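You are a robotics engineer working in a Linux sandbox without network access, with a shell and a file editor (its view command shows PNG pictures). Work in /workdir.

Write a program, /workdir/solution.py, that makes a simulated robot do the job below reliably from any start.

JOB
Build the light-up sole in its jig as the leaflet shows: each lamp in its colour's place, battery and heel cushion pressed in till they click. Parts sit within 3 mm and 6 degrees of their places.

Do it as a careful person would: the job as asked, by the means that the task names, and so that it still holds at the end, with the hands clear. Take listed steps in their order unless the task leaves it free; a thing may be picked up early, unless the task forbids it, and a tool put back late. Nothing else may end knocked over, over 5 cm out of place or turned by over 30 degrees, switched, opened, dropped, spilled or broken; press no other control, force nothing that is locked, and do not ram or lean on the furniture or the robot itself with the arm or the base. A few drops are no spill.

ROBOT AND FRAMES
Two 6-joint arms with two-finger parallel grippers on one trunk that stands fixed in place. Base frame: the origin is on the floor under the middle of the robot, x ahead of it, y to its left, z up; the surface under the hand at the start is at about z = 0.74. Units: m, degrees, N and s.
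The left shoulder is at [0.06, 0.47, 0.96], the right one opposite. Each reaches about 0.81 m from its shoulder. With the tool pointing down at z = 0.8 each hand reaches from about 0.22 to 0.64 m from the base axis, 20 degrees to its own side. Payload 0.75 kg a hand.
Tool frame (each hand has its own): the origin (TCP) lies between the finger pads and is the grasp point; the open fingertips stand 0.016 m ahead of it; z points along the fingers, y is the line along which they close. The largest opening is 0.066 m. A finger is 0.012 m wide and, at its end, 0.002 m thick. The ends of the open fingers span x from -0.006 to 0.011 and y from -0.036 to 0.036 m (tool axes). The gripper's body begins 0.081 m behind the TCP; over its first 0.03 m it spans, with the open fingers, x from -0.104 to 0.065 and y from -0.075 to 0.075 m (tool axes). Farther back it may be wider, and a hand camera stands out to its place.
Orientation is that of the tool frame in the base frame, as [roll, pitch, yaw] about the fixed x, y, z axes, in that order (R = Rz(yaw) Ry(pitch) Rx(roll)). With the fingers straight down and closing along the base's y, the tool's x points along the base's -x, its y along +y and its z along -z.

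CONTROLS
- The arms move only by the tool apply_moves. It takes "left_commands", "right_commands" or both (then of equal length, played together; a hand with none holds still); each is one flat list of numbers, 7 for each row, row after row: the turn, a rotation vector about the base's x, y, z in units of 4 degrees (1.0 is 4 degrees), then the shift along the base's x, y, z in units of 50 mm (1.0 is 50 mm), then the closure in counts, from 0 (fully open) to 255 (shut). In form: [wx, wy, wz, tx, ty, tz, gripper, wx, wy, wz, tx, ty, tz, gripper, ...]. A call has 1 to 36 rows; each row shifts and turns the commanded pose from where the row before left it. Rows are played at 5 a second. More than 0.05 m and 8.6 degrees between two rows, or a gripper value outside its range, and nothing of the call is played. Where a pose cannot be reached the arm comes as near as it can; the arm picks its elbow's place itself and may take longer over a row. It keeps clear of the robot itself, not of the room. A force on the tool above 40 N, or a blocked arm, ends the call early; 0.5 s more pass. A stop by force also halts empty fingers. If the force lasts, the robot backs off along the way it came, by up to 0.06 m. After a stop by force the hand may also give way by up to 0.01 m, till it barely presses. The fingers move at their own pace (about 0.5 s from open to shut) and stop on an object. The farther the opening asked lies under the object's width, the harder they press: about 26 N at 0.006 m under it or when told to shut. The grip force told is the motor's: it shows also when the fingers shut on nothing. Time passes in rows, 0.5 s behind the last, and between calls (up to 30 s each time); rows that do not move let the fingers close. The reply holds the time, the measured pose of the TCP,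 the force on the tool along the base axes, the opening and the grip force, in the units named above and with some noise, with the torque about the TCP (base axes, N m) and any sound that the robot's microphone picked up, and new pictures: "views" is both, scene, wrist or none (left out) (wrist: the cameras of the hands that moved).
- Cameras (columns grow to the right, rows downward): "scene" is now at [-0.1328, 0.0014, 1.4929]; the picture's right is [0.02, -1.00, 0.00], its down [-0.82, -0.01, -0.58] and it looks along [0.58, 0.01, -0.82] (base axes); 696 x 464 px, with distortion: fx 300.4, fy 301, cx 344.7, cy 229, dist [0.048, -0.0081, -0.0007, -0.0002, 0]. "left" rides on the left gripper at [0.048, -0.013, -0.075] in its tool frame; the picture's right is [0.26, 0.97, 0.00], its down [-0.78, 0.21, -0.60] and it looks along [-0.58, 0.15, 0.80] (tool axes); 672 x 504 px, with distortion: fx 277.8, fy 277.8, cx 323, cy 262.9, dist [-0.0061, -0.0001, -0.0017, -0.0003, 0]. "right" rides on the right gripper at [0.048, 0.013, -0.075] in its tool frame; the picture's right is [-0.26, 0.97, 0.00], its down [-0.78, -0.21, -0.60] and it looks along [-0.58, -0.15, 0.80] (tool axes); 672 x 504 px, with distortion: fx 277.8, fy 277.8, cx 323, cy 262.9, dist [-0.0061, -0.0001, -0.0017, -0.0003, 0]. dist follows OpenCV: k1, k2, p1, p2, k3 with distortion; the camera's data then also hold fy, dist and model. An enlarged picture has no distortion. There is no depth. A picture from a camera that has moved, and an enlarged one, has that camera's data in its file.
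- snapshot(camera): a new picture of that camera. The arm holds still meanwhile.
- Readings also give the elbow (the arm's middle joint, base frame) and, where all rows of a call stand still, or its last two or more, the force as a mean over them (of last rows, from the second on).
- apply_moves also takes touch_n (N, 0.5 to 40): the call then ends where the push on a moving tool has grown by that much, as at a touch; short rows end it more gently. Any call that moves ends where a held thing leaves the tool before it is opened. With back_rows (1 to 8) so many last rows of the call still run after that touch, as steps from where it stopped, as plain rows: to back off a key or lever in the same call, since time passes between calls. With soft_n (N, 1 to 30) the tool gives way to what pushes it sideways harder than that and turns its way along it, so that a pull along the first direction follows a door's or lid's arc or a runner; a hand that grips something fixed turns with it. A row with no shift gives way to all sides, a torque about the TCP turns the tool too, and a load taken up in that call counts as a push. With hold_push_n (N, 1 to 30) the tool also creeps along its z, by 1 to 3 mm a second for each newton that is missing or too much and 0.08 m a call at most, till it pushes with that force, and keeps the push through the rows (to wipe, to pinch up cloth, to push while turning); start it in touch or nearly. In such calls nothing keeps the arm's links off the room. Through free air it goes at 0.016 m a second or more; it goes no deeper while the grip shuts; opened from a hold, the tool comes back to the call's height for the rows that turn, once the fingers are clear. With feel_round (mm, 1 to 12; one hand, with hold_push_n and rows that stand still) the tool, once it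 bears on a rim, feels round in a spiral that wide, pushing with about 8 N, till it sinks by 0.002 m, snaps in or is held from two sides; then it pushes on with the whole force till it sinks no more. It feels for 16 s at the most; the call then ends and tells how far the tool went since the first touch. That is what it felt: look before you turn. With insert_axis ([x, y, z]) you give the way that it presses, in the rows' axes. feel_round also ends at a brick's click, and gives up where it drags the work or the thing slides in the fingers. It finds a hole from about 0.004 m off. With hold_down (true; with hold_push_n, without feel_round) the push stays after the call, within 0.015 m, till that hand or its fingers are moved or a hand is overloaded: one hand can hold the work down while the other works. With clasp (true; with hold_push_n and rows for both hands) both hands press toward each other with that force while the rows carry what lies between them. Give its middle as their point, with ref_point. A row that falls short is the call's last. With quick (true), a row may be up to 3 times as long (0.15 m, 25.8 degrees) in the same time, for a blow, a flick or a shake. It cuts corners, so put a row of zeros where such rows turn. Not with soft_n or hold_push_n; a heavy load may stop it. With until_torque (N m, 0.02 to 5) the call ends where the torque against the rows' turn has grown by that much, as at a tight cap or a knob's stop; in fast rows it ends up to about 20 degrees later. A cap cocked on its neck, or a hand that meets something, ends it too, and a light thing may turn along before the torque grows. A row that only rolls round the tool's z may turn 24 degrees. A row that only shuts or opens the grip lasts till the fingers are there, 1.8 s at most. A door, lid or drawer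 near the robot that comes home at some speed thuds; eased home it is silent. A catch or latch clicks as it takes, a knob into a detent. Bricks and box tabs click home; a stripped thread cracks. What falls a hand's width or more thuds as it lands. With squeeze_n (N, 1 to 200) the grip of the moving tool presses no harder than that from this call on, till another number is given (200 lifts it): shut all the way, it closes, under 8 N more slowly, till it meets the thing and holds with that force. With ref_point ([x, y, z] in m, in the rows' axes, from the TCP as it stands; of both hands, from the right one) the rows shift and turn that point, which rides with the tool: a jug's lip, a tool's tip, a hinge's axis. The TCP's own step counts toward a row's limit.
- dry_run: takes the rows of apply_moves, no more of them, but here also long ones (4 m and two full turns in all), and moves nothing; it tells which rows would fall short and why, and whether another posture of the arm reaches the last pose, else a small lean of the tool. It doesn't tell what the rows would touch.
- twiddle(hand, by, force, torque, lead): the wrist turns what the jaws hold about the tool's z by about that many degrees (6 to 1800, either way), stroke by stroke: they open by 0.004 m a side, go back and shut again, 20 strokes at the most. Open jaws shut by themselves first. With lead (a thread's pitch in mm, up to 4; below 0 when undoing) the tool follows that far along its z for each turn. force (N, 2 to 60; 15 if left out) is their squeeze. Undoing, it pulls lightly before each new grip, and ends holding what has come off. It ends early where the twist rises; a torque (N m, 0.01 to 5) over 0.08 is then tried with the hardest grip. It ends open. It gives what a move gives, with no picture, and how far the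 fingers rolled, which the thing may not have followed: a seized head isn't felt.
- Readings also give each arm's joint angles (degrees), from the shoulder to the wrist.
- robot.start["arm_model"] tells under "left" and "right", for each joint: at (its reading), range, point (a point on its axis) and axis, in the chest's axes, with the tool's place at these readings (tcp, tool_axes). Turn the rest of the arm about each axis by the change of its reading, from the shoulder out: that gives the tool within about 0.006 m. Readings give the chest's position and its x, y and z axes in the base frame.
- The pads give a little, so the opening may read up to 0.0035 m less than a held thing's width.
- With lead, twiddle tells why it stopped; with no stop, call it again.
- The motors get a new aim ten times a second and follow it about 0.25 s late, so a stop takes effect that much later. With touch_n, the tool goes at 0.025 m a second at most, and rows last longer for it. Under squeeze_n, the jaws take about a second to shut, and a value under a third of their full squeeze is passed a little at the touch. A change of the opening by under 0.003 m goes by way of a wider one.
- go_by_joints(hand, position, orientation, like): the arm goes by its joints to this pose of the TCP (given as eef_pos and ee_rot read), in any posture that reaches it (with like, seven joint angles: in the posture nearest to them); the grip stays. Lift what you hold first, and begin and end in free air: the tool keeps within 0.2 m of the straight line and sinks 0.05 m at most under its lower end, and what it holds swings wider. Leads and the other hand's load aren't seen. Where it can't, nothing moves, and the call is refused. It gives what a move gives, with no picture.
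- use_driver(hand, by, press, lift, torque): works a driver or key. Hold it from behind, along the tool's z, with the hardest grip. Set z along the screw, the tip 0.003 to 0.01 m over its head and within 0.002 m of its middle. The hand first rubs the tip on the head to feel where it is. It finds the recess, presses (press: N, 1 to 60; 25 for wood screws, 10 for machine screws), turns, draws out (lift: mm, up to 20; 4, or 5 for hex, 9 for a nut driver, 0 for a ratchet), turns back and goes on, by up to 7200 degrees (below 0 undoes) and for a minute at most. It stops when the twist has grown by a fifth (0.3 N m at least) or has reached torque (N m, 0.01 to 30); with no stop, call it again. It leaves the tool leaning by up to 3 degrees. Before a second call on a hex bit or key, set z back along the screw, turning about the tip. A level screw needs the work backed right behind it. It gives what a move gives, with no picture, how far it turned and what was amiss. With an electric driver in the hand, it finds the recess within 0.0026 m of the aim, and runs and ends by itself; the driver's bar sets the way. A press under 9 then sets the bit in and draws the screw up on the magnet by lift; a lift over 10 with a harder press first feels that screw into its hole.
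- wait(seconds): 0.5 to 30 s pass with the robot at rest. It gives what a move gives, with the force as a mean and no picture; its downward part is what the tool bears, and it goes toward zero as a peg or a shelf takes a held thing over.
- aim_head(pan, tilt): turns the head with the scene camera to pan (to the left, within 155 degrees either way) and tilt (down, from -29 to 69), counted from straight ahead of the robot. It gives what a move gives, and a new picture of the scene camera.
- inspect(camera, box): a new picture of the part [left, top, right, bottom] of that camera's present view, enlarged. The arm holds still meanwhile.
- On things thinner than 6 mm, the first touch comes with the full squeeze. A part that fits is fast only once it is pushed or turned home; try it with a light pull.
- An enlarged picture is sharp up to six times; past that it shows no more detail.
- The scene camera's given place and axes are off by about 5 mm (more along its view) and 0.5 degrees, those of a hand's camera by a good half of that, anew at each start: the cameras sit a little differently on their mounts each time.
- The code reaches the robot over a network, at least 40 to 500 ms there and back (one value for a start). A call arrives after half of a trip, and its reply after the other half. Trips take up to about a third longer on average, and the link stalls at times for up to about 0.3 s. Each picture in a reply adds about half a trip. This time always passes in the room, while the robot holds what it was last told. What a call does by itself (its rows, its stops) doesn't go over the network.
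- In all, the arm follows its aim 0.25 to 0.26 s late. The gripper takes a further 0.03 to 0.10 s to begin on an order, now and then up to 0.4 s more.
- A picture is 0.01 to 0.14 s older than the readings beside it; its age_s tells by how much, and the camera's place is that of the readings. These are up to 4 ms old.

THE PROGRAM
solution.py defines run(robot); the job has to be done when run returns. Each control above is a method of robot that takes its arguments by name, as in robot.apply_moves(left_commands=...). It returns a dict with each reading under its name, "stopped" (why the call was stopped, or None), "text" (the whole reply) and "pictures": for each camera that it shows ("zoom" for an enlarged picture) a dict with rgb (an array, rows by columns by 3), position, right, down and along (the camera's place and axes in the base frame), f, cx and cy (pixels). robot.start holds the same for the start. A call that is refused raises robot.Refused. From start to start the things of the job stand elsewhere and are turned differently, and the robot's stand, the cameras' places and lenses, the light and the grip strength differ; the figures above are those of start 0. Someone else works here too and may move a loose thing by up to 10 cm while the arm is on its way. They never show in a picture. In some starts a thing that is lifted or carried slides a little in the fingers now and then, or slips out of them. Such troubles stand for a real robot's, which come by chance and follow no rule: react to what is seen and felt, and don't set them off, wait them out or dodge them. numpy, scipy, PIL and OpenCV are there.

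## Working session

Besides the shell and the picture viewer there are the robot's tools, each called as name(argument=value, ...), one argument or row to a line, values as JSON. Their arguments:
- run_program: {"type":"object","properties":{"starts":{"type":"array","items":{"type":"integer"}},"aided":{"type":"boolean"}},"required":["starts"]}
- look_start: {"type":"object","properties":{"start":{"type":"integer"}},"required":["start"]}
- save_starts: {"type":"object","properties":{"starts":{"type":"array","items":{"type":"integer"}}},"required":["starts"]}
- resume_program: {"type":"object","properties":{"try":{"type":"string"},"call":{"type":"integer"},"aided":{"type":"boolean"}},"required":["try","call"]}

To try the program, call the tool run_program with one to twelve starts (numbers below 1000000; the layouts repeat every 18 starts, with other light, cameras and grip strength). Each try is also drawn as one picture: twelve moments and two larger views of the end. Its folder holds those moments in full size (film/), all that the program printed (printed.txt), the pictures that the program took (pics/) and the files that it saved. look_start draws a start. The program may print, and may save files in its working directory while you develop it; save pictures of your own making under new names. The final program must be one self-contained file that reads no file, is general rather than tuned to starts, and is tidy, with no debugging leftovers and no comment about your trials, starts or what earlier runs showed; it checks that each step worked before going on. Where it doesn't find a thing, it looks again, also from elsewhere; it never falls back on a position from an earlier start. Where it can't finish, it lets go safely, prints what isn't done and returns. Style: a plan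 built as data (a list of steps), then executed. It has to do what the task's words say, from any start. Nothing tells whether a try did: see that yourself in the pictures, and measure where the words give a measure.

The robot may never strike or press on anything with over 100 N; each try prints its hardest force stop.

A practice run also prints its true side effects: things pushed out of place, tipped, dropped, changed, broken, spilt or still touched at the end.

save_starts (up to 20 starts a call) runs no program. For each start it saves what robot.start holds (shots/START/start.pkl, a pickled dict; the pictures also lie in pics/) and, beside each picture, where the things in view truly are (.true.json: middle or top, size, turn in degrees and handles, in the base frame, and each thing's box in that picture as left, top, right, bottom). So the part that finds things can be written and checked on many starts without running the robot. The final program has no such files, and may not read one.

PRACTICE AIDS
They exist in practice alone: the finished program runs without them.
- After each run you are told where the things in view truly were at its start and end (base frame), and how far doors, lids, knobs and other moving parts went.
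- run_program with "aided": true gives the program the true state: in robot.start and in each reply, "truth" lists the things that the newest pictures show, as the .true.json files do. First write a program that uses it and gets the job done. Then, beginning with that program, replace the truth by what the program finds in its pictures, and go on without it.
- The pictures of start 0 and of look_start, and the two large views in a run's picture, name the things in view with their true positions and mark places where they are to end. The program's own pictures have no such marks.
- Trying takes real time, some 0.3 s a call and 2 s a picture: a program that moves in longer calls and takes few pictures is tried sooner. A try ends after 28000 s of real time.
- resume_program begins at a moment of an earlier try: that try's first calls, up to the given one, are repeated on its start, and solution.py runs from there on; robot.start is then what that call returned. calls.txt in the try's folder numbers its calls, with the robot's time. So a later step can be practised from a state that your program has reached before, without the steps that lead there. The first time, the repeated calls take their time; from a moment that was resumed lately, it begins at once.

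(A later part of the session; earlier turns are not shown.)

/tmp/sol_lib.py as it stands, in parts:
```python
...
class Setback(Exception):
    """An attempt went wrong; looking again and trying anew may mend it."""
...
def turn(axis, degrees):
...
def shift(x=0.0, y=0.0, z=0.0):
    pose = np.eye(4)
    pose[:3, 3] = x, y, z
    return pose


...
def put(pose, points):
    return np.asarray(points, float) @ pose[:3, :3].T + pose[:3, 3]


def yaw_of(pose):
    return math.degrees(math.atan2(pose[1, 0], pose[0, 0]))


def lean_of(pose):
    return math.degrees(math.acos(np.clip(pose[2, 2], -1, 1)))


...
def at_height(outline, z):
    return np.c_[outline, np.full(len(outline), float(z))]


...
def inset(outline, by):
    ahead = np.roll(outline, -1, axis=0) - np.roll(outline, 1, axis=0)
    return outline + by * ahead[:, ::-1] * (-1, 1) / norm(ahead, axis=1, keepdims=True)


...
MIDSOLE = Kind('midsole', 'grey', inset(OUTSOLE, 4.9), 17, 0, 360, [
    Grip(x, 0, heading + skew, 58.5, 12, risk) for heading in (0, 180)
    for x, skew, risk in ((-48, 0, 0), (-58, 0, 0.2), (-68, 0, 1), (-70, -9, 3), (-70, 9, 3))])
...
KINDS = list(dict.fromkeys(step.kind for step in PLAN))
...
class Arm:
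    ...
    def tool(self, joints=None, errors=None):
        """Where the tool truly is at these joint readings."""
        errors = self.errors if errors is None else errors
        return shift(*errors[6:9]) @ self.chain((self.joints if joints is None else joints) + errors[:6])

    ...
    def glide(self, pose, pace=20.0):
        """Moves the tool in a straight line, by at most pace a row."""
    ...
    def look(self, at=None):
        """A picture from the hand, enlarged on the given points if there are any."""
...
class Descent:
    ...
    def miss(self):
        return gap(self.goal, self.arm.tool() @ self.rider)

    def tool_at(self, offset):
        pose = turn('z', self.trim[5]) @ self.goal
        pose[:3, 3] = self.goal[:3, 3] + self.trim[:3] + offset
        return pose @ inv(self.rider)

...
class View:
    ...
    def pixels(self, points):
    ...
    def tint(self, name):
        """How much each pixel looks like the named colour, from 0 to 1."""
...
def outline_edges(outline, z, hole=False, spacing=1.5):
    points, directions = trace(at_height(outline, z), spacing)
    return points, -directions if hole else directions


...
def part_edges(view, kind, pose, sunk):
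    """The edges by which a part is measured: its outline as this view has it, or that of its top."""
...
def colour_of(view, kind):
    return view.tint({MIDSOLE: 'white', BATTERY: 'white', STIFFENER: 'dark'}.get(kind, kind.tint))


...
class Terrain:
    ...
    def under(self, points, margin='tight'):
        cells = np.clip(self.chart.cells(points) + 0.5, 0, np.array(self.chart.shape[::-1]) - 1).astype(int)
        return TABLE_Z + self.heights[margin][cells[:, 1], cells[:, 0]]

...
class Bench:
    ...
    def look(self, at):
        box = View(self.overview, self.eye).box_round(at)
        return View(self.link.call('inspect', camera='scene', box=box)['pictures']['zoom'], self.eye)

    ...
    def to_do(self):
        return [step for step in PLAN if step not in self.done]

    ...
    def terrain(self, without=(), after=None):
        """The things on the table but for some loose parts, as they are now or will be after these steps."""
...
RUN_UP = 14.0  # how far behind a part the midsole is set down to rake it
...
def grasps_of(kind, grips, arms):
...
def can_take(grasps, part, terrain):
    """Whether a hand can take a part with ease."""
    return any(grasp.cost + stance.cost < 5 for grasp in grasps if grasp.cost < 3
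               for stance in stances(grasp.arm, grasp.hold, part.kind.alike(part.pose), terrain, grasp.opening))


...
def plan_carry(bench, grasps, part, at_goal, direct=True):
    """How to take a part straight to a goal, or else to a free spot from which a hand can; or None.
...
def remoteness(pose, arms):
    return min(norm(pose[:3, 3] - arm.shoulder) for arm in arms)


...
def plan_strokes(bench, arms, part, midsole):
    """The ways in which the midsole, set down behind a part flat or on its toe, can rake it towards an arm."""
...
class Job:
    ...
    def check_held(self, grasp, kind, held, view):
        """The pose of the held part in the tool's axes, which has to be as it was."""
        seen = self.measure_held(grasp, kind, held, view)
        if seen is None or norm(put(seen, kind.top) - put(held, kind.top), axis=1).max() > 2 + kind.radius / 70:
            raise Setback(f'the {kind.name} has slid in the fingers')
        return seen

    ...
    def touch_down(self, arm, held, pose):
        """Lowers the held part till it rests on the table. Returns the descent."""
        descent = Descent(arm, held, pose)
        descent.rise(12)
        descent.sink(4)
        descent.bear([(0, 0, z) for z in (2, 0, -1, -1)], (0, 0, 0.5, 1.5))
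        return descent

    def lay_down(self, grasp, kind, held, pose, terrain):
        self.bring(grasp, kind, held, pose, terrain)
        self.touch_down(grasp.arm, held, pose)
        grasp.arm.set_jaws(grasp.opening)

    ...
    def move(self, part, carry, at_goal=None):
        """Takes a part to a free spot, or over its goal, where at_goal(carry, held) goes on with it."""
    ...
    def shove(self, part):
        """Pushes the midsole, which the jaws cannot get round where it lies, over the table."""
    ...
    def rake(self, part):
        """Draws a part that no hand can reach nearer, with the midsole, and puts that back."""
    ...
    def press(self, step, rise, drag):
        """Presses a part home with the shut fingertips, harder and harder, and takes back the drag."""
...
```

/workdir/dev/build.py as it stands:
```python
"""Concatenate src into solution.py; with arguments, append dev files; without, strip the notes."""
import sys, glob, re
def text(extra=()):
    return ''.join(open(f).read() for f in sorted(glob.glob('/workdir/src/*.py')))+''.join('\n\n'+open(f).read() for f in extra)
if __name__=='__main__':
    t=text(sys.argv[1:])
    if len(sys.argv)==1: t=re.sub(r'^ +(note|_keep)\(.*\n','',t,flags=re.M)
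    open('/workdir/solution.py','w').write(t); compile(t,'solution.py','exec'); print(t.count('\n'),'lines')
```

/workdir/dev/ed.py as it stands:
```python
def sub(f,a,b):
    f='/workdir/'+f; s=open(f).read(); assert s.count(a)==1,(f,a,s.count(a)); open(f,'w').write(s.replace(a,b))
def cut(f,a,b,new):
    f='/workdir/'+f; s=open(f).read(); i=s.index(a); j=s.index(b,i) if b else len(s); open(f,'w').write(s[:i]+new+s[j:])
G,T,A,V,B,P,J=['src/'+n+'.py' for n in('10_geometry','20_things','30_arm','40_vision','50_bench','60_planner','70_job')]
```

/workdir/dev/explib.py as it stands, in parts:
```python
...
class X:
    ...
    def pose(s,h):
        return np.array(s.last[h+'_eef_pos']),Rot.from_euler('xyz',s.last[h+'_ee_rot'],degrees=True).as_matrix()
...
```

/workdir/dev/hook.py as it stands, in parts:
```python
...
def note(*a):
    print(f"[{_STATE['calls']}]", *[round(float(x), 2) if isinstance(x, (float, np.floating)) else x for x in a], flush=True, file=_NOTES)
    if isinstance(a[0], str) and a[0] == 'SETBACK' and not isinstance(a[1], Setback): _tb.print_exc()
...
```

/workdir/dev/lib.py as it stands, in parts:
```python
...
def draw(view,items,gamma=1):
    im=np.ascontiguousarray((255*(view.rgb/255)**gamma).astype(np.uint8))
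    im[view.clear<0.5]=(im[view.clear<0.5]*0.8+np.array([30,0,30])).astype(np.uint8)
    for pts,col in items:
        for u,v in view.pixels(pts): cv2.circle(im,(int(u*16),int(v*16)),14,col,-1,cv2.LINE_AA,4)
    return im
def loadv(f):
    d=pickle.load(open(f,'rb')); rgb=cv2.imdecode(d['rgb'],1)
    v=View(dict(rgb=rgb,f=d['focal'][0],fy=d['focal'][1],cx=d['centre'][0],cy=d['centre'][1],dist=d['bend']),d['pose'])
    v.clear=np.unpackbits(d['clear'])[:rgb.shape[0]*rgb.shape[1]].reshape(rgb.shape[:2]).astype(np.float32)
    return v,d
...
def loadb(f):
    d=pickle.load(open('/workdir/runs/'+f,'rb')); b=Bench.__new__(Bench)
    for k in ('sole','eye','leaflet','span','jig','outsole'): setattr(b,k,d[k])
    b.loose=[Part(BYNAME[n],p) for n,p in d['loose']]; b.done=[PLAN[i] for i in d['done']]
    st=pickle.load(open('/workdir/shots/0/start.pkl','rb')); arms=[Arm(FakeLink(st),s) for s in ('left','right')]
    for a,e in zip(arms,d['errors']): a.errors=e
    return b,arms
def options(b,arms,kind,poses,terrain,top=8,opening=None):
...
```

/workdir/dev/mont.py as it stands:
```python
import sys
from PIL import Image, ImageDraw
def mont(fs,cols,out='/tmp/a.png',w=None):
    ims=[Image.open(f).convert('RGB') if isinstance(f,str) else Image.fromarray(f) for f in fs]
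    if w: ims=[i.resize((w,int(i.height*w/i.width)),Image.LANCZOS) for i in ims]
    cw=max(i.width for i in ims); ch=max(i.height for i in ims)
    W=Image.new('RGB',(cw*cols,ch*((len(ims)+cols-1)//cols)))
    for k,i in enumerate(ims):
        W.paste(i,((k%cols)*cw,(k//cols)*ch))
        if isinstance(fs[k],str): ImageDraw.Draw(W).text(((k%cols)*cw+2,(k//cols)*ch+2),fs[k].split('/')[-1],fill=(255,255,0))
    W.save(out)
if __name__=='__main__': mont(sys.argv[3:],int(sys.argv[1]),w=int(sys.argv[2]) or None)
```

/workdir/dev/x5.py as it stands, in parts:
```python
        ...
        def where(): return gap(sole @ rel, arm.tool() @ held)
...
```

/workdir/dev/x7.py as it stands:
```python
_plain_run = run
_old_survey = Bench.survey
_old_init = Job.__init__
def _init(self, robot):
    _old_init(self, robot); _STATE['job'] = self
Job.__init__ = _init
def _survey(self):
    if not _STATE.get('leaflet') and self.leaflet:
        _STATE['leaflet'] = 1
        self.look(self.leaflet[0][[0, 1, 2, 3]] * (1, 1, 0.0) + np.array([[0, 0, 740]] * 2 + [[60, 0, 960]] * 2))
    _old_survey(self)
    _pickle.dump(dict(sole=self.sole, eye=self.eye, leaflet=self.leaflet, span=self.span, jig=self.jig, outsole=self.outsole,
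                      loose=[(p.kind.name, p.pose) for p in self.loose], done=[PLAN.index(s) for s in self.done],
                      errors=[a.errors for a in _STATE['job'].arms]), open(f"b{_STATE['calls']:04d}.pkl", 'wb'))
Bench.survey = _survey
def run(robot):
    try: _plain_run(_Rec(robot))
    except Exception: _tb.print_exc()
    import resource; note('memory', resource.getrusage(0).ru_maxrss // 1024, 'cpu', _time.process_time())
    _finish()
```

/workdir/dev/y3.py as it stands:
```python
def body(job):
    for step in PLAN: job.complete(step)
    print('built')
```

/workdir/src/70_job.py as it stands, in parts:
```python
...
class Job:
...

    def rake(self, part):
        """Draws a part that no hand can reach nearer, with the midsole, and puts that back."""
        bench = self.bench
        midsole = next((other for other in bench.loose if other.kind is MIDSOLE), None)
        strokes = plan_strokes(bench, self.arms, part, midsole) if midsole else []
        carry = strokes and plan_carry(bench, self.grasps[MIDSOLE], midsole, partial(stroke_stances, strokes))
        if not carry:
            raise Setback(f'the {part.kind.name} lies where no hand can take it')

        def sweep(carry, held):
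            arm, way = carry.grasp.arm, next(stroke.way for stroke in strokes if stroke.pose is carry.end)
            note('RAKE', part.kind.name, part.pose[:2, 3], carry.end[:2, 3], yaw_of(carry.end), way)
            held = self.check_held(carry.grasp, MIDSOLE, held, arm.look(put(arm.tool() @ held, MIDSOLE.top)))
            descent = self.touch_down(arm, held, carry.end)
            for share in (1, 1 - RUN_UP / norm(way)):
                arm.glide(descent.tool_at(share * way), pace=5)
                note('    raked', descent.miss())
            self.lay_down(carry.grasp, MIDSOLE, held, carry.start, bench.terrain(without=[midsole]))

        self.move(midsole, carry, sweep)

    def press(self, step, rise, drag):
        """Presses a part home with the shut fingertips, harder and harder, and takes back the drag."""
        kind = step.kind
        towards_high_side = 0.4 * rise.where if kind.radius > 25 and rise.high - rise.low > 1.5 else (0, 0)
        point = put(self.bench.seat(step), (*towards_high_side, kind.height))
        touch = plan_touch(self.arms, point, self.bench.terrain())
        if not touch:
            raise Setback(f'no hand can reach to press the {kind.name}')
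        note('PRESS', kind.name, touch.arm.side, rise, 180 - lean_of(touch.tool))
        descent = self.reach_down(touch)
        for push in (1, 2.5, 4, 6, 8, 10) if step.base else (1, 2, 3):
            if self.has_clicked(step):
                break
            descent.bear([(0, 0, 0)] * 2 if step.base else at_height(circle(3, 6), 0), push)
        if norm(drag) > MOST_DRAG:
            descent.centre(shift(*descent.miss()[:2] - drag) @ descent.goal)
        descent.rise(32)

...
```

run_program(
  starts=[143,134,130],
)

```text
start 143: the program ran to its end; ended at 947 s after 502 calls; force stops 0; side effects: none; picture: runs/054_start143/film.png
truly, at the start (base frame, m): flasher module middle [0.651, 0.117, 0.745], turned 161.0 degrees; sole stiffener middle [0.333, 0.322, 0.747], turned -59.0 degrees; forefoot pad middle [0.631, 0.549, 0.747], turned 36.0 degrees; lamp capsule middle [0.618, -0.054, 0.747], turned 126.0 degrees; lamp capsule middle [0.442, -0.004, 0.747], turned -82.0 degrees; lamp capsule middle [0.583, -0.08, 0.747], turned -75.0 degrees; lamp capsule middle [0.397, 0.189, 0.747], turned 63.0 degrees; lamp capsule middle [0.435, 0.05, 0.747], turned 124.0 degrees; lamp capsule middle [0.285, -0.041, 0.747], turned -160.0 degrees; midsole middle [0.573, -0.224, 0.748], turned -164.0 degrees; flasher battery middle [0.466, 0.38, 0.745], turned -65.0 degrees; heel cushion middle [0.525, 0.372, 0.745], turned 23.0 degrees; outsole middle [0.555, 0.13, 0.755], turned -90.0 degrees
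truly, at the end (base frame, m): flasher module middle [0.554, 0.201, 0.761], turned 90.0 degrees; sole stiffener middle [0.553, 0.141, 0.763], turned 90.0 degrees; forefoot pad middle [0.555, 0.072, 0.763], turned -89.0 degrees; lamp capsule middle [0.529, 0.162, 0.763], turned -170.0 degrees; lamp capsule middle [0.586, 0.074, 0.763], turned -58.0 degrees; lamp capsule middle [0.524, 0.074, 0.763], turned -43.0 degrees; lamp capsule middle [0.576, 0.162, 0.763], turned 54.0 degrees; lamp capsule middle [0.581, 0.118, 0.763], turned 145.0 degrees; lamp capsule middle [0.523, 0.118, 0.763], turned -140.0 degrees; midsole middle [0.554, 0.13, 0.77], turned -90.0 degrees; heel cushion middle [0.554, 0.201, 0.78], turned 23.0 degrees
The sole is built.

start 134: the program ran to its end; ended at 873 s after 513 calls; force stops 0; side effects: none; picture: runs/054_start134/film.png
truly, at the start (base frame, m): flasher module middle [0.584, 0.233, 0.745], turned -11.0 degrees; sole stiffener middle [0.638, 0.247, 0.747], turned 89.0 degrees; forefoot pad middle [0.439, 0.154, 0.747], turned 161.0 degrees; lamp capsule middle [0.635, 0.071, 0.747], turned -128.0 degrees; lamp capsule middle [0.329, 0.043, 0.747], turned 136.0 degrees; lamp capsule middle [0.522, -0.187, 0.747], turned 94.0 degrees; lamp capsule middle [0.445, 0.045, 0.747], turned 30.0 degrees; lamp capsule middle [0.553, -0.221, 0.747], turned 139.0 degrees; lamp capsule middle [0.401, -0.044, 0.747], turned 23.0 degrees; midsole middle [0.702, -0.304, 0.748], turned 97.0 degrees; flasher battery middle [0.582, 0.391, 0.745], turned -85.0 degrees; heel cushion middle [0.42, 0.331, 0.745], turned -172.0 degrees; outsole middle [0.555, 0.03, 0.755], turned -90.0 degrees
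truly, at the end (base frame, m): flasher module middle [0.556, 0.101, 0.761], turned -90.0 degrees; sole stiffener middle [0.555, 0.041, 0.763], turned 89.0 degrees; forefoot pad middle [0.556, -0.028, 0.763], turned 91.0 degrees; lamp capsule middle [0.53, 0.062, 0.763], turned -119.0 degrees; lamp capsule middle [0.524, 0.018, 0.763], turned 160.0 degrees; lamp capsule middle [0.525, -0.026, 0.763], turned 100.0 degrees; lamp capsule middle [0.578, 0.062, 0.763], turned 48.0 degrees; lamp capsule middle [0.587, -0.026, 0.763], turned 25.0 degrees; midsole middle [0.555, 0.03, 0.77], turned -90.0 degrees; flasher battery middle [0.556, 0.101, 0.766], turned -91.0 degrees; heel cushion middle [0.556, 0.101, 0.78], turned 159.0 degrees
The sole is built.

start 130: the program ran to its end; ended at 893 s after 488 calls; force stops 0; side effects: none; picture: runs/054_start130/film.png
truly, at the start (base frame, m): flasher module middle [0.599, 0.237, 0.745], turned 151.0 degrees; sole stiffener middle [0.362, 0.019, 0.747], turned -1.0 degrees; forefoot pad middle [0.707, 0.287, 0.747], turned 167.0 degrees; lamp capsule middle [0.448, -0.037, 0.747], turned 180.0 degrees; lamp capsule middle [0.39, -0.361, 0.747], turned -168.0 degrees; lamp capsule middle [0.33, -0.024, 0.747], turned 52.0 degrees; lamp capsule middle [0.433, -0.002, 0.747], turned 65.0 degrees; lamp capsule middle [0.454, -0.19, 0.747], turned 142.0 degrees; lamp capsule middle [0.379, -0.214, 0.747], turned -40.0 degrees; midsole middle [0.532, -0.341, 0.748], turned -84.0 degrees; flasher battery middle [0.398, 0.262, 0.745], turned -99.0 degrees; heel cushion middle [0.473, 0.243, 0.745], turned -49.0 degrees; outsole middle [0.555, -0.02, 0.755], turned -90.0 degrees
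truly, at the end (base frame, m): flasher module middle [0.554, 0.05, 0.761], turned 90.0 degrees; sole stiffener middle [0.553, -0.01, 0.763], turned -90.0 degrees; forefoot pad middle [0.556, -0.079, 0.763], turned 91.0 degrees; lamp capsule middle [0.581, -0.032, 0.763], turned 171.0 degrees; lamp capsule middle [0.523, -0.033, 0.763], turned -161.0 degrees; lamp capsule middle [0.525, -0.077, 0.763], turned 23.0 degrees; lamp capsule middle [0.576, 0.012, 0.763], turned 75.0 degrees; lamp capsule middle [0.529, 0.011, 0.763], turned 171.0 degrees; lamp capsule middle [0.586, -0.076, 0.763], turned -19.0 degrees; midsole middle [0.555, -0.02, 0.77], turned -90.0 degrees; flasher battery middle [0.554, 0.05, 0.766], turned -91.0 degrees; heel cushion middle [0.555, 0.051, 0.78], turned -69.0 degrees
The sole is built.
```

```bash
cd /workdir/dev; for r in 044_start134 044_start130; do grep -m3 "SETBACK" ../runs/$r/notes.txt; ls ../runs/$r/b*.pkl | xargs -n1 basename | tr '\n' ' '; echo; done; python3 - <<'E'
from lib import *
for r in ('044_start134','044_start130'):
    b,arms=loadb(r+'/'+sorted(glob.glob(f'/workdir/runs/{r}/b*.pkl'))[-1][-9:]); b.home=b.sole
    GR={k:grasps_of(k,k.grips,arms) for k in KINDS}
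    part=max((p for p in b.loose if p.kind is b.to_do()[0].kind),key=lambda p:remoteness(p.pose,arms)); mid=next(p for p in b.loose if p.kind is MIDSOLE)
    st=plan_strokes(b,arms,part,mid); c=st and plan_carry(b,GR[MIDSOLE],mid,partial(stroke_stances,st))
    print(r,part.kind.name,part.pose[:2,3],len(st),c and (c.cost,c.to_goal),b.leaflet[0][[0,2],:2])
E
```

```text
[243] SETBACK the red lamp is no longer where it was
[326] SETBACK no red lamp is to be seen within reach
[329] SETBACK no red lamp is to be seen within reach
b0011.pkl b0048.pkl b0051.pkl b0079.pkl b0082.pkl b0108.pkl b0111.pkl b0132.pkl b0160.pkl b0163.pkl b0191.pkl b0205.pkl b0208.pkl b0238.pkl b0241.pkl b0249.pkl b0270.pkl b0294.pkl b0297.pkl b0323.pkl b0326.pkl b0329.pkl b0332.pkl b0335.pkl b0338.pkl b0341.pkl b0344.pkl b0347.pkl b0350.pkl 
[143] SETBACK the jaws missed the forefoot pad
[149] SETBACK no forefoot pad is to be seen within reach
[152] SETBACK no forefoot pad is to be seen within reach
b0011.pkl b0048.pkl b0051.pkl b0076.pkl b0079.pkl b0100.pkl b0131.pkl b0134.pkl b0149.pkl b0152.pkl b0155.pkl b0158.pkl b0161.pkl b0164.pkl b0167.pkl b0170.pkl 
044_start134 red lamp [667.6  25.6] 3 None [[701. -84.]
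 [701. -84.]]
044_start130 forefoot pad [800.18 320.85] 583 (np.float64(10.161069903573505), False) [[ 692. -228.]
 [ 692. -228.]]
```

```bash
cd /workdir/dev; python3 - <<'E'
from lib import *
r='044_start134'
b,arms=loadb(r+'/b0326.pkl'); b.home=b.sole
print(b.leaflet[0][:,:2].round(), [(p.kind.name,p.pose[:2,3].round()) for p in b.loose])
part=max((p for p in b.loose if p.kind is RED),key=lambda p:remoteness(p.pose,arms)); mid=next(p for p in b.loose if p.kind is MIDSOLE)
T=b.terrain(without=[part,mid]); toe=shift(x=MIDSOLE.outline[:,0].max())
for pitch in (22,):
    dipped=toe@turn('y',pitch)@inv(toe)
    for spot,along in zip(*outline_edges(MIDSOLE.outline,0,spacing=7)):
        x,y,z=put(dipped,spot)
        if x>10 and z<7:
            pose=shift(*part.pose[:3,3]-(0,21,0))@turn('z',180-math.degrees(math.atan2(along[1],along[0])))@shift(-x,-y)@dipped
            g=put(shift(z=-4)@pose,at_height(inset(MIDSOLE.outline,-3),0)); c=np.where(T.under(g)>740,g[:,2]-T.under(g),99)
            print(spot[:2].round(),round(yaw_of(pose)),g[:,0].max().round(),c.min().round(),g[c.argmin()].round())
E
```

```text
[[701. -84.]
 [695. 352.]
 [701. -84.]
 [695. 352.]
 [861. -84.]
 [855. 352.]
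 [861. -84.]
 [855. 352.]] [('heel cushion', array([418., 331.])), ('midsole', array([ 701., -304.])), ('blue lamp', array([ 521., -187.])), ('green lamp', array([328.,  43.])), ('red lamp', array([668.,  26.]))]
[102.   4.] 94 718.0 -253.0 [699.  -7. 742.]
[101.  11.] 75 705.0 -254.0 [699. -15. 741.]
[98. 18.] 54 696.0 9.0 [620. -20. 757.]
[94. 23.] 44 698.0 -256.0 [698. -26. 739.]
[88. 27.] 32 698.0 -258.0 [698. -23. 737.]
[ 88. -21.] 140 799.0 -242.0 [701.  -1. 753.]
[ 93. -17.] 133 791.0 -245.0 [699.  -1. 750.]
[ 97. -11.] 122 772.0 -248.0 [698.  -2. 747.]
[100.  -5.] 108 743.0 -250.0 [699.  -7. 745.]
```

```bash
cd /workdir/dev; python3 - <<'E'
from lib import *
b,arms=loadb('044_start134/b0326.pkl'); b.home=b.sole
GR=grasps_of(MIDSOLE,MIDSOLE.grips,arms)
part=max((p for p in b.loose if p.kind is RED),key=lambda p:remoteness(p.pose,arms)); mid=next(p for p in b.loose if p.kind is MIDSOLE)
T=b.terrain(without=[mid])
for s in plan_strokes(b,arms,part,mid):
    print(s.cost,s.way,round(yaw_of(s.pose)),round(lean_of(s.pose)))
    for p in (s.pose,shift(*s.way)@s.pose): options(b,arms,MIDSOLE,[p],T,top=1)
E
```

```text
5.566511644456796 [ 0. 44.  0.] 54 22
0 right 38 0 (0, 58.5, 12) 54 [ 30.33  65.13  29.09   8.45  71.27 155.94] 53.1 61.1
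0 right 43 0.2 (0, 58.5, 12) 54 [ 32.96  64.24  31.26   9.78  65.06 157.79] 42.9 64.9
5.566511644456796 [ 0. 44.  0.] 49 32
0 right 46 1 (0, 58.5, 12) 49 [ 31.65  63.31  25.91   6.04  77.56 163.03] 86.7 94.7
3.68 right 25 0 (0, 58.5, 12) 49 [ 36.8   71.85  12.32   0.65 102.9  168.36] 50.1 83.1
3.798355154971887 [ 0. 64.  0.] 54 22
0 right 38 0 (0, 58.5, 12) 54 [ 30.33  65.13  29.09   8.45  71.27 155.94] 53.1 61.1
0 right 43 1 (0, 58.5, 12) 54 [ 34.25  65.61  27.81   9.19  66.96 159.48] 36.6 68.6
```

```bash
cd /workdir/dev; python3 - <<'E'
from ed import *
cut(J,"    def rake(self","    def press(self",'''    def rake(self, part):
        """Draws a part that no hand can reach nearer, with the midsole for a rake."""
        bench, grasps = self.bench, self.grasps[MIDSOLE]
        for midsole in (other for other in bench.loose if other.kind is MIDSOLE):
            strokes = plan_strokes(bench, self.arms, part, midsole)
            carry = plan_carry(bench, grasps, midsole, partial(stroke_stances, strokes))
            note('RAKE', part.kind.name, part.pose[:2, 3], len(strokes), carry and (carry.end[:2, 3], yaw_of(carry.end), lean_of(carry.end)))
            if carry:
                return self.move(midsole, carry, partial(self.sweep, midsole, strokes))
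            if strokes and not can_take(grasps, midsole, bench.terrain(without=[midsole])):
                return self.shove(midsole)
        raise Setback(f'the {part.kind.name} lies where no hand can take it')

    def sweep(self, midsole, strokes, carry, held):
        """Makes the stroke over which the midsole has been brought, and puts that back."""
        arm, way = carry.grasp.arm, next(stroke.way for stroke in strokes if stroke.pose is carry.end)
        held = self.check_held(carry.grasp, MIDSOLE, held, arm.look(put(arm.tool() @ held, MIDSOLE.top)))
        descent = self.touch_down(arm, held, carry.end)
        for share in (1, 1 - RUN_UP / norm(way)):
            arm.glide(descent.tool_at(share * way), pace=5)
            note('    raked', way, descent.miss())
        self.lay_down(carry.grasp, MIDSOLE, held, carry.start, self.bench.terrain(without=[midsole]))

''')
E
python3 mk_mid.py 044_start134 323 y3.py
```

```text
(no output)
```

resume_program(
  try="044_start134",
  call=323,
)

```text
start 134: the program ran to its end; ended at 1566 s after 570 calls; force stops 0; side effects: none; picture: runs/055_start134/film.png
truly, at the start (base frame, m): flasher module middle [0.584, 0.233, 0.745], turned -11.0 degrees; sole stiffener middle [0.638, 0.247, 0.747], turned 89.0 degrees; forefoot pad middle [0.439, 0.154, 0.747], turned 161.0 degrees; lamp capsule middle [0.635, 0.071, 0.747], turned -128.0 degrees; lamp capsule middle [0.329, 0.043, 0.747], turned 136.0 degrees; lamp capsule middle [0.522, -0.187, 0.747], turned 94.0 degrees; lamp capsule middle [0.445, 0.045, 0.747], turned 30.0 degrees; lamp capsule middle [0.553, -0.221, 0.747], turned 139.0 degrees; lamp capsule middle [0.401, -0.044, 0.747], turned 23.0 degrees; midsole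 middle [0.702, -0.304, 0.748], turned 97.0 degrees; flasher battery middle [0.582, 0.391, 0.745], turned -85.0 degrees; heel cushion middle [0.42, 0.331, 0.745], turned -172.0 degrees; outsole middle [0.555, 0.03, 0.755], turned -90.0 degrees
truly, at the end (base frame, m): lamp capsule middle [0.53, 0.062, 0.763], turned 173.0 degrees; lamp capsule middle [0.523, 0.019, 0.763], turned 147.0 degrees; lamp capsule middle [0.525, -0.026, 0.763], turned 124.0 degrees; midsole middle [0.554, 0.031, 0.77], turned -89.0 degrees; heel cushion middle [0.554, 0.102, 0.78], turned 177.0 degrees
Looking again: the right arm was stopped in row 13 (right hand): the held thing left the tool; the commanded pose is now the measured one.
Putting the red lamp back: the red lamp has slid in the fingers.
Putting the blue lamp back: the blue lamp has slid in the fingers.
Putting the blue lamp back: the blue lamp has slid in the fingers.
Putting the blue lamp back: the blue lamp has slid in the fingers.
Putting the blue lamp back: the blue lamp has slid in the fingers.
Putting the blue lamp back: the blue lamp has slid in the fingers.
Putting the blue lamp back: the blue lamp has slid in the fingers.
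Putting the blue lamp back: the blue lamp has slid in the fingers.
Putting the blue lamp back: the blue lamp has slid in the fingers.
Putting the blue lamp back: the blue lamp has slid in the fingers.
built
```

```bash
cd /workdir; grep -v "rise \|sink" runs/055_start134/notes.txt | cut -c1-150 | head -64; grep -v "rise \|sink\|bear" runs/055_start134/notes.txt | grep -A6 "PLAN blue" | cut -c1-150 | head -42
```

```text
[7] DONE green lamp
[10] RAKE red lamp [667.59  25.61] 4 None
[10] SHOVE right 243.22 2.41 43.0 [ 701.23 -304.1 ] 97.63 [  0.3  -51.27  11.5 ] [-139.98    2.39    0.  ]
[16]     bear 0 [-0.12 -0.95  0.06  0.02  0.35 -0.29] [-14.4  -5.1   5.2]
[23] RAKE red lamp [667.61  25.61] 3 (array([ 525., -290.]), 90.0, 0.0)
[23] PLAN midsole right False 8.74 58.5 tilt 25.0 12 66.0 [ 616.54 -300.95  740.  ] [ 2.25 62.96 46.73 28.07 74.   77.87] [ 4.16 42.19 89.7  34.91 50.
[25] loose midsole 1.0 286 [ 1.42  0.91  0.69 -0.18  0.08 -0.05]
[30] grip midsole 58.5 58.7 21.0
[31] held 1.0 216 [ 0.18 -2.01  0.72  0.25  0.35  0.25]
[33] STOP stopped in row 13 (right hand): the held thing left the tool; the commanded pose is now the measured one []
[33] SETBACK the right arm was stopped in row 13 (right hand): the held thing left the tool; the commanded pose is now the measured one
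[39] RAKE red lamp [667.62  25.61] 3 (array([627.71, -79.17]), 53.64461082719498, 21.999999999999996)
[39] PLAN midsole right True 6.51 58.5 tilt 43.0 12 66.0 [ 576.   -303.39  740.  ] [-5.85 58.82 63.3  46.35 73.77 60.04] [ 28.92  52.56  53.62  12.27 
[41] loose midsole 1.0 317 [ 1.64  0.36  0.9  -0.12  0.15 -0.04]
[49] grip midsole 58.5 57.4 20.8
[50] held 1.0 215 [ 0.64 -2.61  0.32  0.11 -0.18  0.96]
[53] held 0.95 203 [-0.02  0.   -0.03  0.    0.15  0.04]
[56]     bear 1.5 [-0.76 -0.58 -3.52 -0.05  0.03 -0.02] [2.5 1.1 3.3]
[57]     raked [ 0. 64.  0.] [ 0.95 63.47  0.07 -0.15 -0.16  0.1 ]
[58]     raked [ 0. 64.  0.] [ -3.61  49.03 -11.28  -0.53   0.79   0.02]
[63]     bear 1.5 [-1.18 -0.07 -0.02 -0.05  0.13  0.14] [-1.8 -2.  11. ]
[70] PLAN red lamp left True 6.78 14 tilt 46.0 9.5 27 [673.48  81.35 740.  ] [ 29.53  69.49  42.68  19.26  25.05 158.61] [ 52.99  57.45  64.22 -55.7  
[73] loose red lamp 1.0 44 [ 0.01 -0.04 -0.1  -0.04  0.    0.  ] [-1.02 -0.49  0.  ]
[79] grip red lamp 14 12.6 20.7
[80] held 0.23 7 [ 1.19 -0.01  0.    0.    0.   -0.  ]
[85] held 0.43 13 [ 2.31 -0.05  0.02  0.01 -0.   -0.  ]
[91]     bear 1.5 [ 1.3   0.67  1.42 -0.29 -0.95  0.27] [ 4.9 -2.3  6. ]
[99] PLAN red lamp left False 13.77 14 tilt 50.0 7 27 [677.63  79.85 740.  ] [ 29.36  69.55  43.23  25.02  20.96 -26.94] [  29.95   59.28   65.02   56
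[102] loose red lamp 0.82 37 [-0.54  0.26  0.32 -0.02 -0.02  0.  ] [1.64 0.52 0.  ]
[107] grip red lamp 14 12.7 21.2
[108] held 0.59 19 [ 3.89 -0.    0.12  0.    0.03 -0.  ]
[113]     bear 1.5 [-0.33  0.78 -1.54  0.51 -0.14 -0.18] [-13.    8.    8.6]
[120] PLAN red lamp left True 1.27 14 tilt 25.0 9.5 27 [435.29  63.15 740.  ] [  51.2    43.61   86.79  -24.72   32.09 -125.97] [  45.03   54.2    61.
[122] loose red lamp 1.0 46 [-0.1  -0.12 -0.86  0.01 -0.01  0.  ] [-0.61 -0.03  0.  ]
[128] grip red lamp 14 12.6 20.9
[129] held 0.68 23 [ 0.64 -0.13  0.04  0.04  0.01 -0.  ]
[133] held 0.62 26 [ 0.02 -0.16  0.03  0.07 -0.    0.  ]
[133] base 0.96 511 [-0.04  0.15  0.19  0.01 -0.07  0.05]
[138]     bear 1.5 [-0.43  0.24 -4.65  0.14  0.35  0.04] [-10.8  10.3   4.5]
[138] SET red lamp 4.99 [-0.43  0.24 -4.65  0.14  0.35  0.04]
[145] DONE red lamp
[148] PLAN green lamp left True 0.83 14 tilt 25.0 9.5 27 [327.64  43.22 740.  ] [ 50.22  37.43  99.78  35.92  29.16 114.07] [ 38.22  62.35  44.64  20.
[150] loose green lamp 1.0 46 [-0.14  0.03 -0.58 -0.01  0.01 -0.  ] [-0.84  1.11 -0.  ]
[155] grip green lamp 14 12.2 21.5
[156] held 0.58 21 [ 0.43 -0.06  0.03  0.02  0.01  0.  ]
[160] held 0.68 23 [ 0.02 -0.17  0.07  0.06  0.01  0.  ]
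[160] base 0.97 278 [-0.31  0.85  0.14  0.12  0.    0.07]
[165]     bear 1.5 [ 0.16  0.15 -3.07  0.16 -0.2   0.15] [-14.1  10.7   3.8]
[166]     bear 1.5 [-0.04  0.18 -5.1   0.38 -0.13 -0.28] [-1.   1.   4.4]
[166] SET green lamp 5.5 [-0.04  0.18 -5.1   0.38 -0.13 -0.28]
[173] DONE green lamp
[176] PLAN blue lamp right True 0.76 14 tilt 25.0 9.5 27 [ 521.53 -186.96  740.  ] [  36.26   41.9    90.18  -27.57   31.13 -119.9 ] [  49.03   62.37 
[179] loose blue lamp 1.0 45 [ 0.03 -0.06  0.32  0.01  0.01 -0.  ] [-2.02 -2.26 -0.  ]
[186] grip blue lamp 14 12.3 20.5
[187] held 0.1 3 [ 0.31 -0.02 -0.01  0.01  0.    0.  ]
[191] held 0.11 4 [ 0.16 -0.   -0.    0.   -0.    0.  ]
[196]     bear 1.5 [ 0.52  0.86 -0.12  0.32 -0.16 -0.01] [-7.4 -6.4  6.9]
[203] PLAN blue lamp right True 1.43 14 tilt 32.0 9.5 27 [ 523.97 -186.32  740.  ] [ 39.68  43.23  90.59 -45.07  34.01 -92.69] [  50.82   59.35   52.9
[205] loose blue lamp 0.84 38 [-0.01 -0.06  0.34 -0.    0.   -0.  ] [-2.24 -2.25 -0.  ]
[213] grip blue lamp 14 12.8 20.6
[214] held 0.18 6 [ 0.41 -0.01 -0.01  0.   -0.01  0.  ]
[218] held 0.07 3 [ 0.89 -0.01 -0.    0.   -0.   -0.  ]
[223]     bear 1.5 [-0.2   0.37  0.05  0.32 -0.04 -0.06] [-9.1 -7.6  9. ]
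[230] PLAN blue lamp right True 2.2 14 tilt 38.0 9.5 27 [ 525.72 -186.26  740.  ] [ 41.33  43.6   93.27 -59.44  33.68 -77.99] [  52.32   58.     58.44
[176] PLAN blue lamp right True 0.76 14 tilt 25.0 9.5 27 [ 521.53 -186.96  740.  ] [  36.26   41.9    90.18  -27.57   31.13 -119.9 ] [  49.03   62.37 
[179] loose blue lamp 1.0 45 [ 0.03 -0.06  0.32  0.01  0.01 -0.  ] [-2.02 -2.26 -0.  ]
[186] grip blue lamp 14 12.3 20.5
[187] held 0.1 3 [ 0.31 -0.02 -0.01  0.01  0.    0.  ]
[191] held 0.11 4 [ 0.16 -0.   -0.    0.   -0.    0.  ]
[203] PLAN blue lamp right True 1.43 14 tilt 32.0 9.5 27 [ 523.97 -186.32  740.  ] [ 39.68  43.23  90.59 -45.07  34.01 -92.69] [  50.82   59.35   52.9
[205] loose blue lamp 0.84 38 [-0.01 -0.06  0.34 -0.    0.   -0.  ] [-2.24 -2.25 -0.  ]
[213] grip blue lamp 14 12.8 20.6
[214] held 0.18 6 [ 0.41 -0.01 -0.01  0.   -0.01  0.  ]
[218] held 0.07 3 [ 0.89 -0.01 -0.    0.   -0.   -0.  ]
[230] PLAN blue lamp right True 2.2 14 tilt 38.0 9.5 27 [ 525.72 -186.26  740.  ] [ 41.33  43.6   93.27 -59.44  33.68 -77.99] [  52.32   58.     58.44
[232] loose blue lamp 1.0 45 [-0.06 -0.06  0.4   0.02 -0.01  0.  ] [-2.29 -2.37  0.  ]
[238] grip blue lamp 14 13.0 21.2
[239] held 0.06 2 [ 0.01  0.    0.   -0.    0.   -0.  ]
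[243] held 0.13 4 [ 0.05 -0.02 -0.    0.01 -0.01 -0.  ]
[255] PLAN blue lamp right True 3.03 14 tilt 43.0 9.5 27 [ 526.85 -186.7   740.  ] [ 44.27  47.09  88.81 -61.83  43.64 -66.79] [ 53.52  57.55  62.   -
[257] loose blue lamp 1.0 44 [-0.11 -0.05  0.46  0.02 -0.03  0.  ] [-2.55 -2.21  0.  ]
[262] grip blue lamp 14 12.5 21.3
[263] held 0.1 3 [ 0.48 -0.01 -0.    0.    0.01 -0.  ]
[267] held 0.13 4 [-0.31  0.   -0.   -0.    0.    0.  ]
[279] PLAN blue lamp right True 3.75 14 tilt 25.0 9.5 27 [ 528.91 -187.05  740.  ] [  35.72   42.74   88.41  -26.6    31.74 -121.45] [  49.03   62.37 
[281] loose blue lamp 1.0 45 [ 0.02 -0.07  0.36  0.01  0.01  0.  ] [-1.52 -2.22  0.  ]
[286] grip blue lamp 14 12.2 20.8
[287] held 0.16 5 [ 0.68 -0.01 -0.    0.    0.01  0.  ]
[291] held 0.08 3 [ 0.1   0.   -0.   -0.   -0.01 -0.  ]
[303] PLAN blue lamp right True 4.41 14 tilt 18.0 9.5 27 [ 530.53 -186.86  740.  ] [  34.98   46.01   79.32  -16.7    43.66 -122.1 ] [  47.26   68.09 
[305] loose blue lamp 1.0 44 [ 0.04 -0.06  0.29  0.02  0.02 -0.  ] [-2.36 -2.24 -0.  ]
[313] grip blue lamp 14 12.8 21.2
[314] held 0.17 5 [ 0.59  0.   -0.   -0.   -0.    0.  ]
[318] held 0.21 6 [ 1.67 -0.01 -0.    0.01  0.01 -0.  ]
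[330] PLAN blue lamp right True 4.48 14 tilt 25.0 7 27 [ 533.85 -187.    740.  ] [  37.87   46.62   79.72  -28.95   44.62 -100.96] [  49.03   62.27   
[332] loose blue lamp 0.87 39 [ 0.   -0.08  0.39 -0.02 -0.    0.  ] [-2.88 -1.94  0.  ]
[344] grip blue lamp 14 12.5 21.3
[345] held 0.1 4 [ 0.11 -0.01  0.    0.    0.01  0.  ]
[349] held 0.1 4 [ 0.3  -0.01 -0.    0.   -0.    0.  ]
[361] PLAN blue lamp right True 4.94 14 tilt 32.0 9.5 27 [ 536.66 -187.16  740.  ] [ 39.96  46.93  82.68 -41.33  42.42 -88.76] [  50.82   59.35   52.9
[363] loose blue lamp 0.84 38 [-0.03 -0.06  0.36 -0.    0.   -0.  ] [-2.57 -2.04 -0.  ]
[368] grip blue lamp 14 12.4 21.2
[369] held 0.23 8 [ 0.77  0.01  0.   -0.   -0.    0.  ]
[373] held 0.12 5 [ 1.38  0.01 -0.   -0.    0.    0.  ]
[385] PLAN blue lamp right True 5.11 14 tilt 32.0 7 27 [ 538.58 -187.49  740.  ] [ 40.7   49.73  76.15 -38.41  50.88 -83.46] [  50.82   59.24   52.99 
[387] loose blue lamp 0.96 44 [-0.06 -0.07  0.5   0.    0.    0.  ] [-3.34 -2.06  0.  ]
```

```bash
cd /workdir/dev; grep -v "rise \|sink\|bear" ../runs/054_start134/notes.txt | grep -A4 "PLAN blue" | cut -c1-120; python3 - <<'E'
from lib import *
ims=[]
fs=['055_start134/v0191_hover.pkl','055_start134/v0267_hover.pkl']+[f[14:] for f in sorted(glob.glob('/workdir/runs/054_start134/v*hover.pkl')) if pickle.load(open(f,'rb'))['kind']=='blue lamp']
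for f in fs:
    v,d=loadv('/workdir/runs/'+f); pose=d['tool']@d['held']; pts,_=part_edges(v,BLUE,pose,0)
    c=v.pixels(put(pose,(0,0,10))).astype(int); sl=np.s_[max(c[1]-55,0):c[1]+55,max(c[0]-55,0):c[0]+55]
    ch=colour_of(v,BLUE)*np.minimum(v.tint('light'),1)**2
    for im in (v.rgb.astype(np.uint8),draw(v,[(put(pose,pts),(255,255,0))]),np.dstack([np.uint8(255*ch)]*3)): ims.append(cv2.resize(im[sl],(220,220),interpolation=cv2.INTER_CUBIC))
mont(ims,6)
E
```

```text
[207] PLAN blue lamp left True 2.02 14 tilt 25.0 9.5 27 [443.89  45.11 740.  ] [  50.08   45.49   82.85  -16.49   30.84 
[211] loose blue lamp 1.0 46 [ 0.05  0.04  0.39 -0.03  0.04  0.  ] [-0.39 -0.06  0.  ]
[217] grip blue lamp 14 12.9 20.9
[218] held 1.0 37 [ 0.27 -0.17  0.06  0.05  0.04  0.  ]
[222] held 0.91 43 [ 0.22  0.04 -0.02 -0.01 -0.01 -0.  ]
--
[376] PLAN blue lamp right True 0.76 14 tilt 25.0 9.5 27 [ 521.33 -186.79  740.  ] [  36.28   41.89   90.21  -27.58   31
[378] loose blue lamp 0.91 41 [ 0.01 -0.05  0.28  0.01  0.01 -0.  ] [-1.32  0.24 -0.  ]
[385] grip blue lamp 14 12.6 20.8
[386] held 0.85 40 [ 0.07 -0.06  0.01  0.02  0.08  0.  ]
[390] held 0.8 37 [ 0.24 -0.03 -0.01  0.02  0.01  0.  ]
```

View /tmp/a.png

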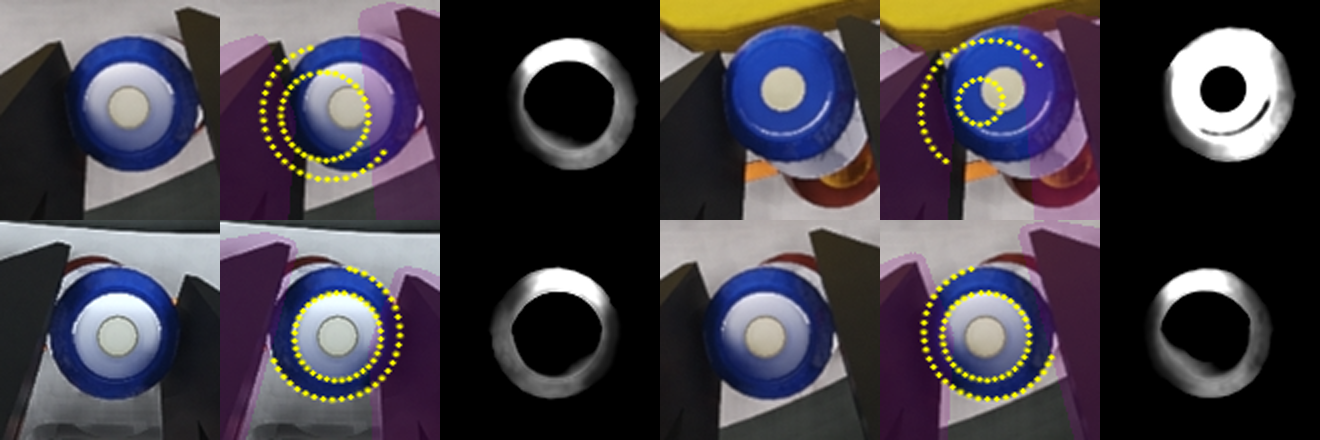

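```bash
cd /workdir; ls; ls dev; wc -l src/* dev/src/* 2>/dev/null; cat dev/mk_mid.py; cat dev/y3.py
```

```text
dev
pics
runs
shots
solution.py
src
start0
ba_sole.py
build.py
cal.pkl
cal_pnp.py
e1.py
e2.py
e3.py
e4.py
e5.py
e6.py
ed.py
explib.py
hook.py
lib.py
mk_mid.py
mk_replay.py
mont.py
sole_m.npy
summ.py
t1.py
t10.py
t11.py
t12.py
t13.py
t14.py
t15.py
t16.py
t17.py
t18.py
t19.py
t2.py
t20.py
t21.py
t22.py
t23.py
t24.py
t25.py
t26.py
t27.py
t28.py
t29.py
t3.py
t30.py
t31.py
t32.py
t33.py
t34.py
t35.py
t36.py
t37.py
t38.py
t39.py
t4.py
t40.py
t41.py
t42.py
t43.py
t44.py
t45.py
t46.py
t47.py
t48.py
t49.py
t5.py
t50.py
t51.py
t52.py
t53.py
t54.py
t55.py
t56.py
t57.py
t58.py
t59.py
t6.py
t60.py
t61.py
t62.py
t63.py
t64.py
t65.py
t66.py
t67.py
t68.py
t69.py
t7.py
t70.py
t71.py
t72.py
t73.py
t8.py
t9.py
v.py
vis0.py
x1.py
x2.py
x3.py
x4.py
x5.py
x6.py
x7.py
x8.py
y1.py
y2.py
y3.py
y4.py
y5.py
y6.py
y7.py
  129 src/10_geometry.py
  113 src/20_things.py
  344 src/30_arm.py
  346 src/40_vision.py
  176 src/50_bench.py
  241 src/60_planner.py
  438 src/70_job.py
 1787 total
"""mk_mid.py RUN CALL body.py : a debug build that takes up the state of RUN at CALL and runs body(job)."""
from lib import *
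import base64, os
run, call, body = sys.argv[1], int(sys.argv[2]), sys.argv[3]
f=[f for f in sorted(glob.glob(f'/workdir/runs/{run}/b*.pkl'))]
d=pickle.load(open([x for x in f if int(x[-8:-4])<=call][-1],'rb')); d['home']=pickle.load(open(f[0],'rb'))['sole']
L=pickle.load(open(f'/workdir/runs/{run}/log.pkl','rb'))
d['aims']=[]; d['closure']=[]
for side in ('left','right'):
    j=[x for x in joint_log(run,side,0,call) ]
    last=[(n,name,k) for n,name,k,r in L if n<=call and (side+'_commands' in k or k.get('hand')==side)][-1]
    d['aims'].append((last[1]=='go_by_joints', np.delete(last[2]['like'],2) if last[1]=='go_by_joints' else j[-1][1][-1]))
    d['closure'].append([k[side+'_commands'][-1] for n,name,k,r in L if n<=call and side+'_commands' in k][-1])
d['catches']=sum(str(r.get('heard')).count('snap')-str(r.get('heard')).count('pop') for n,name,k,r in L if n<=call)
st=pickle.load(open('/workdir/shots/0/start.pkl','rb'))
src=build.text(['/workdir/dev/hook.py','/workdir/dev/x7.py',body])+f'''
_D=_pickle.loads(__import__('base64').b64decode({base64.b64encode(pickle.dumps(d))!r}))
def _plain_run(robot):
    first=robot.start
    robot.start=dict(first, pictures={{s: robot.snapshot(camera=s)['pictures'][s] for s in ('left','right','scene')}})
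    job=Job(robot); _STATE['leaflet']=1
    b=job.bench=Bench.__new__(Bench); b.link=job.link
    for k in ('sole','eye','leaflet','span','jig','outsole','home'): setattr(b,k,_D[k])
    b.overview=robot.start['pictures']['scene']; b.frame=put(b.sole, block((-165,165),(-70,70),[0]))
    b.loose=[Part({{k.name:k for k in KINDS}}[n],p) for n,p in _D['loose']]; b.done=[PLAN[i] for i in _D['done']]
    b.close_up=b.look(b.frame); b.stages=[b.close_up.picture]*(len(b.done)+1); job.link.catches=_D['catches']
    for a,e,aim,c in zip(job.arms,_D['errors'],_D['aims'],_D['closure']):
        a.errors=e; a.closure=c
        a.parked,a.aim=aim
    body(job)
'''
open('/workdir/solution.py','w').write(src); compile(src,'s','exec')
def body(job):
    for step in PLAN: job.complete(step)
    print('built')
```

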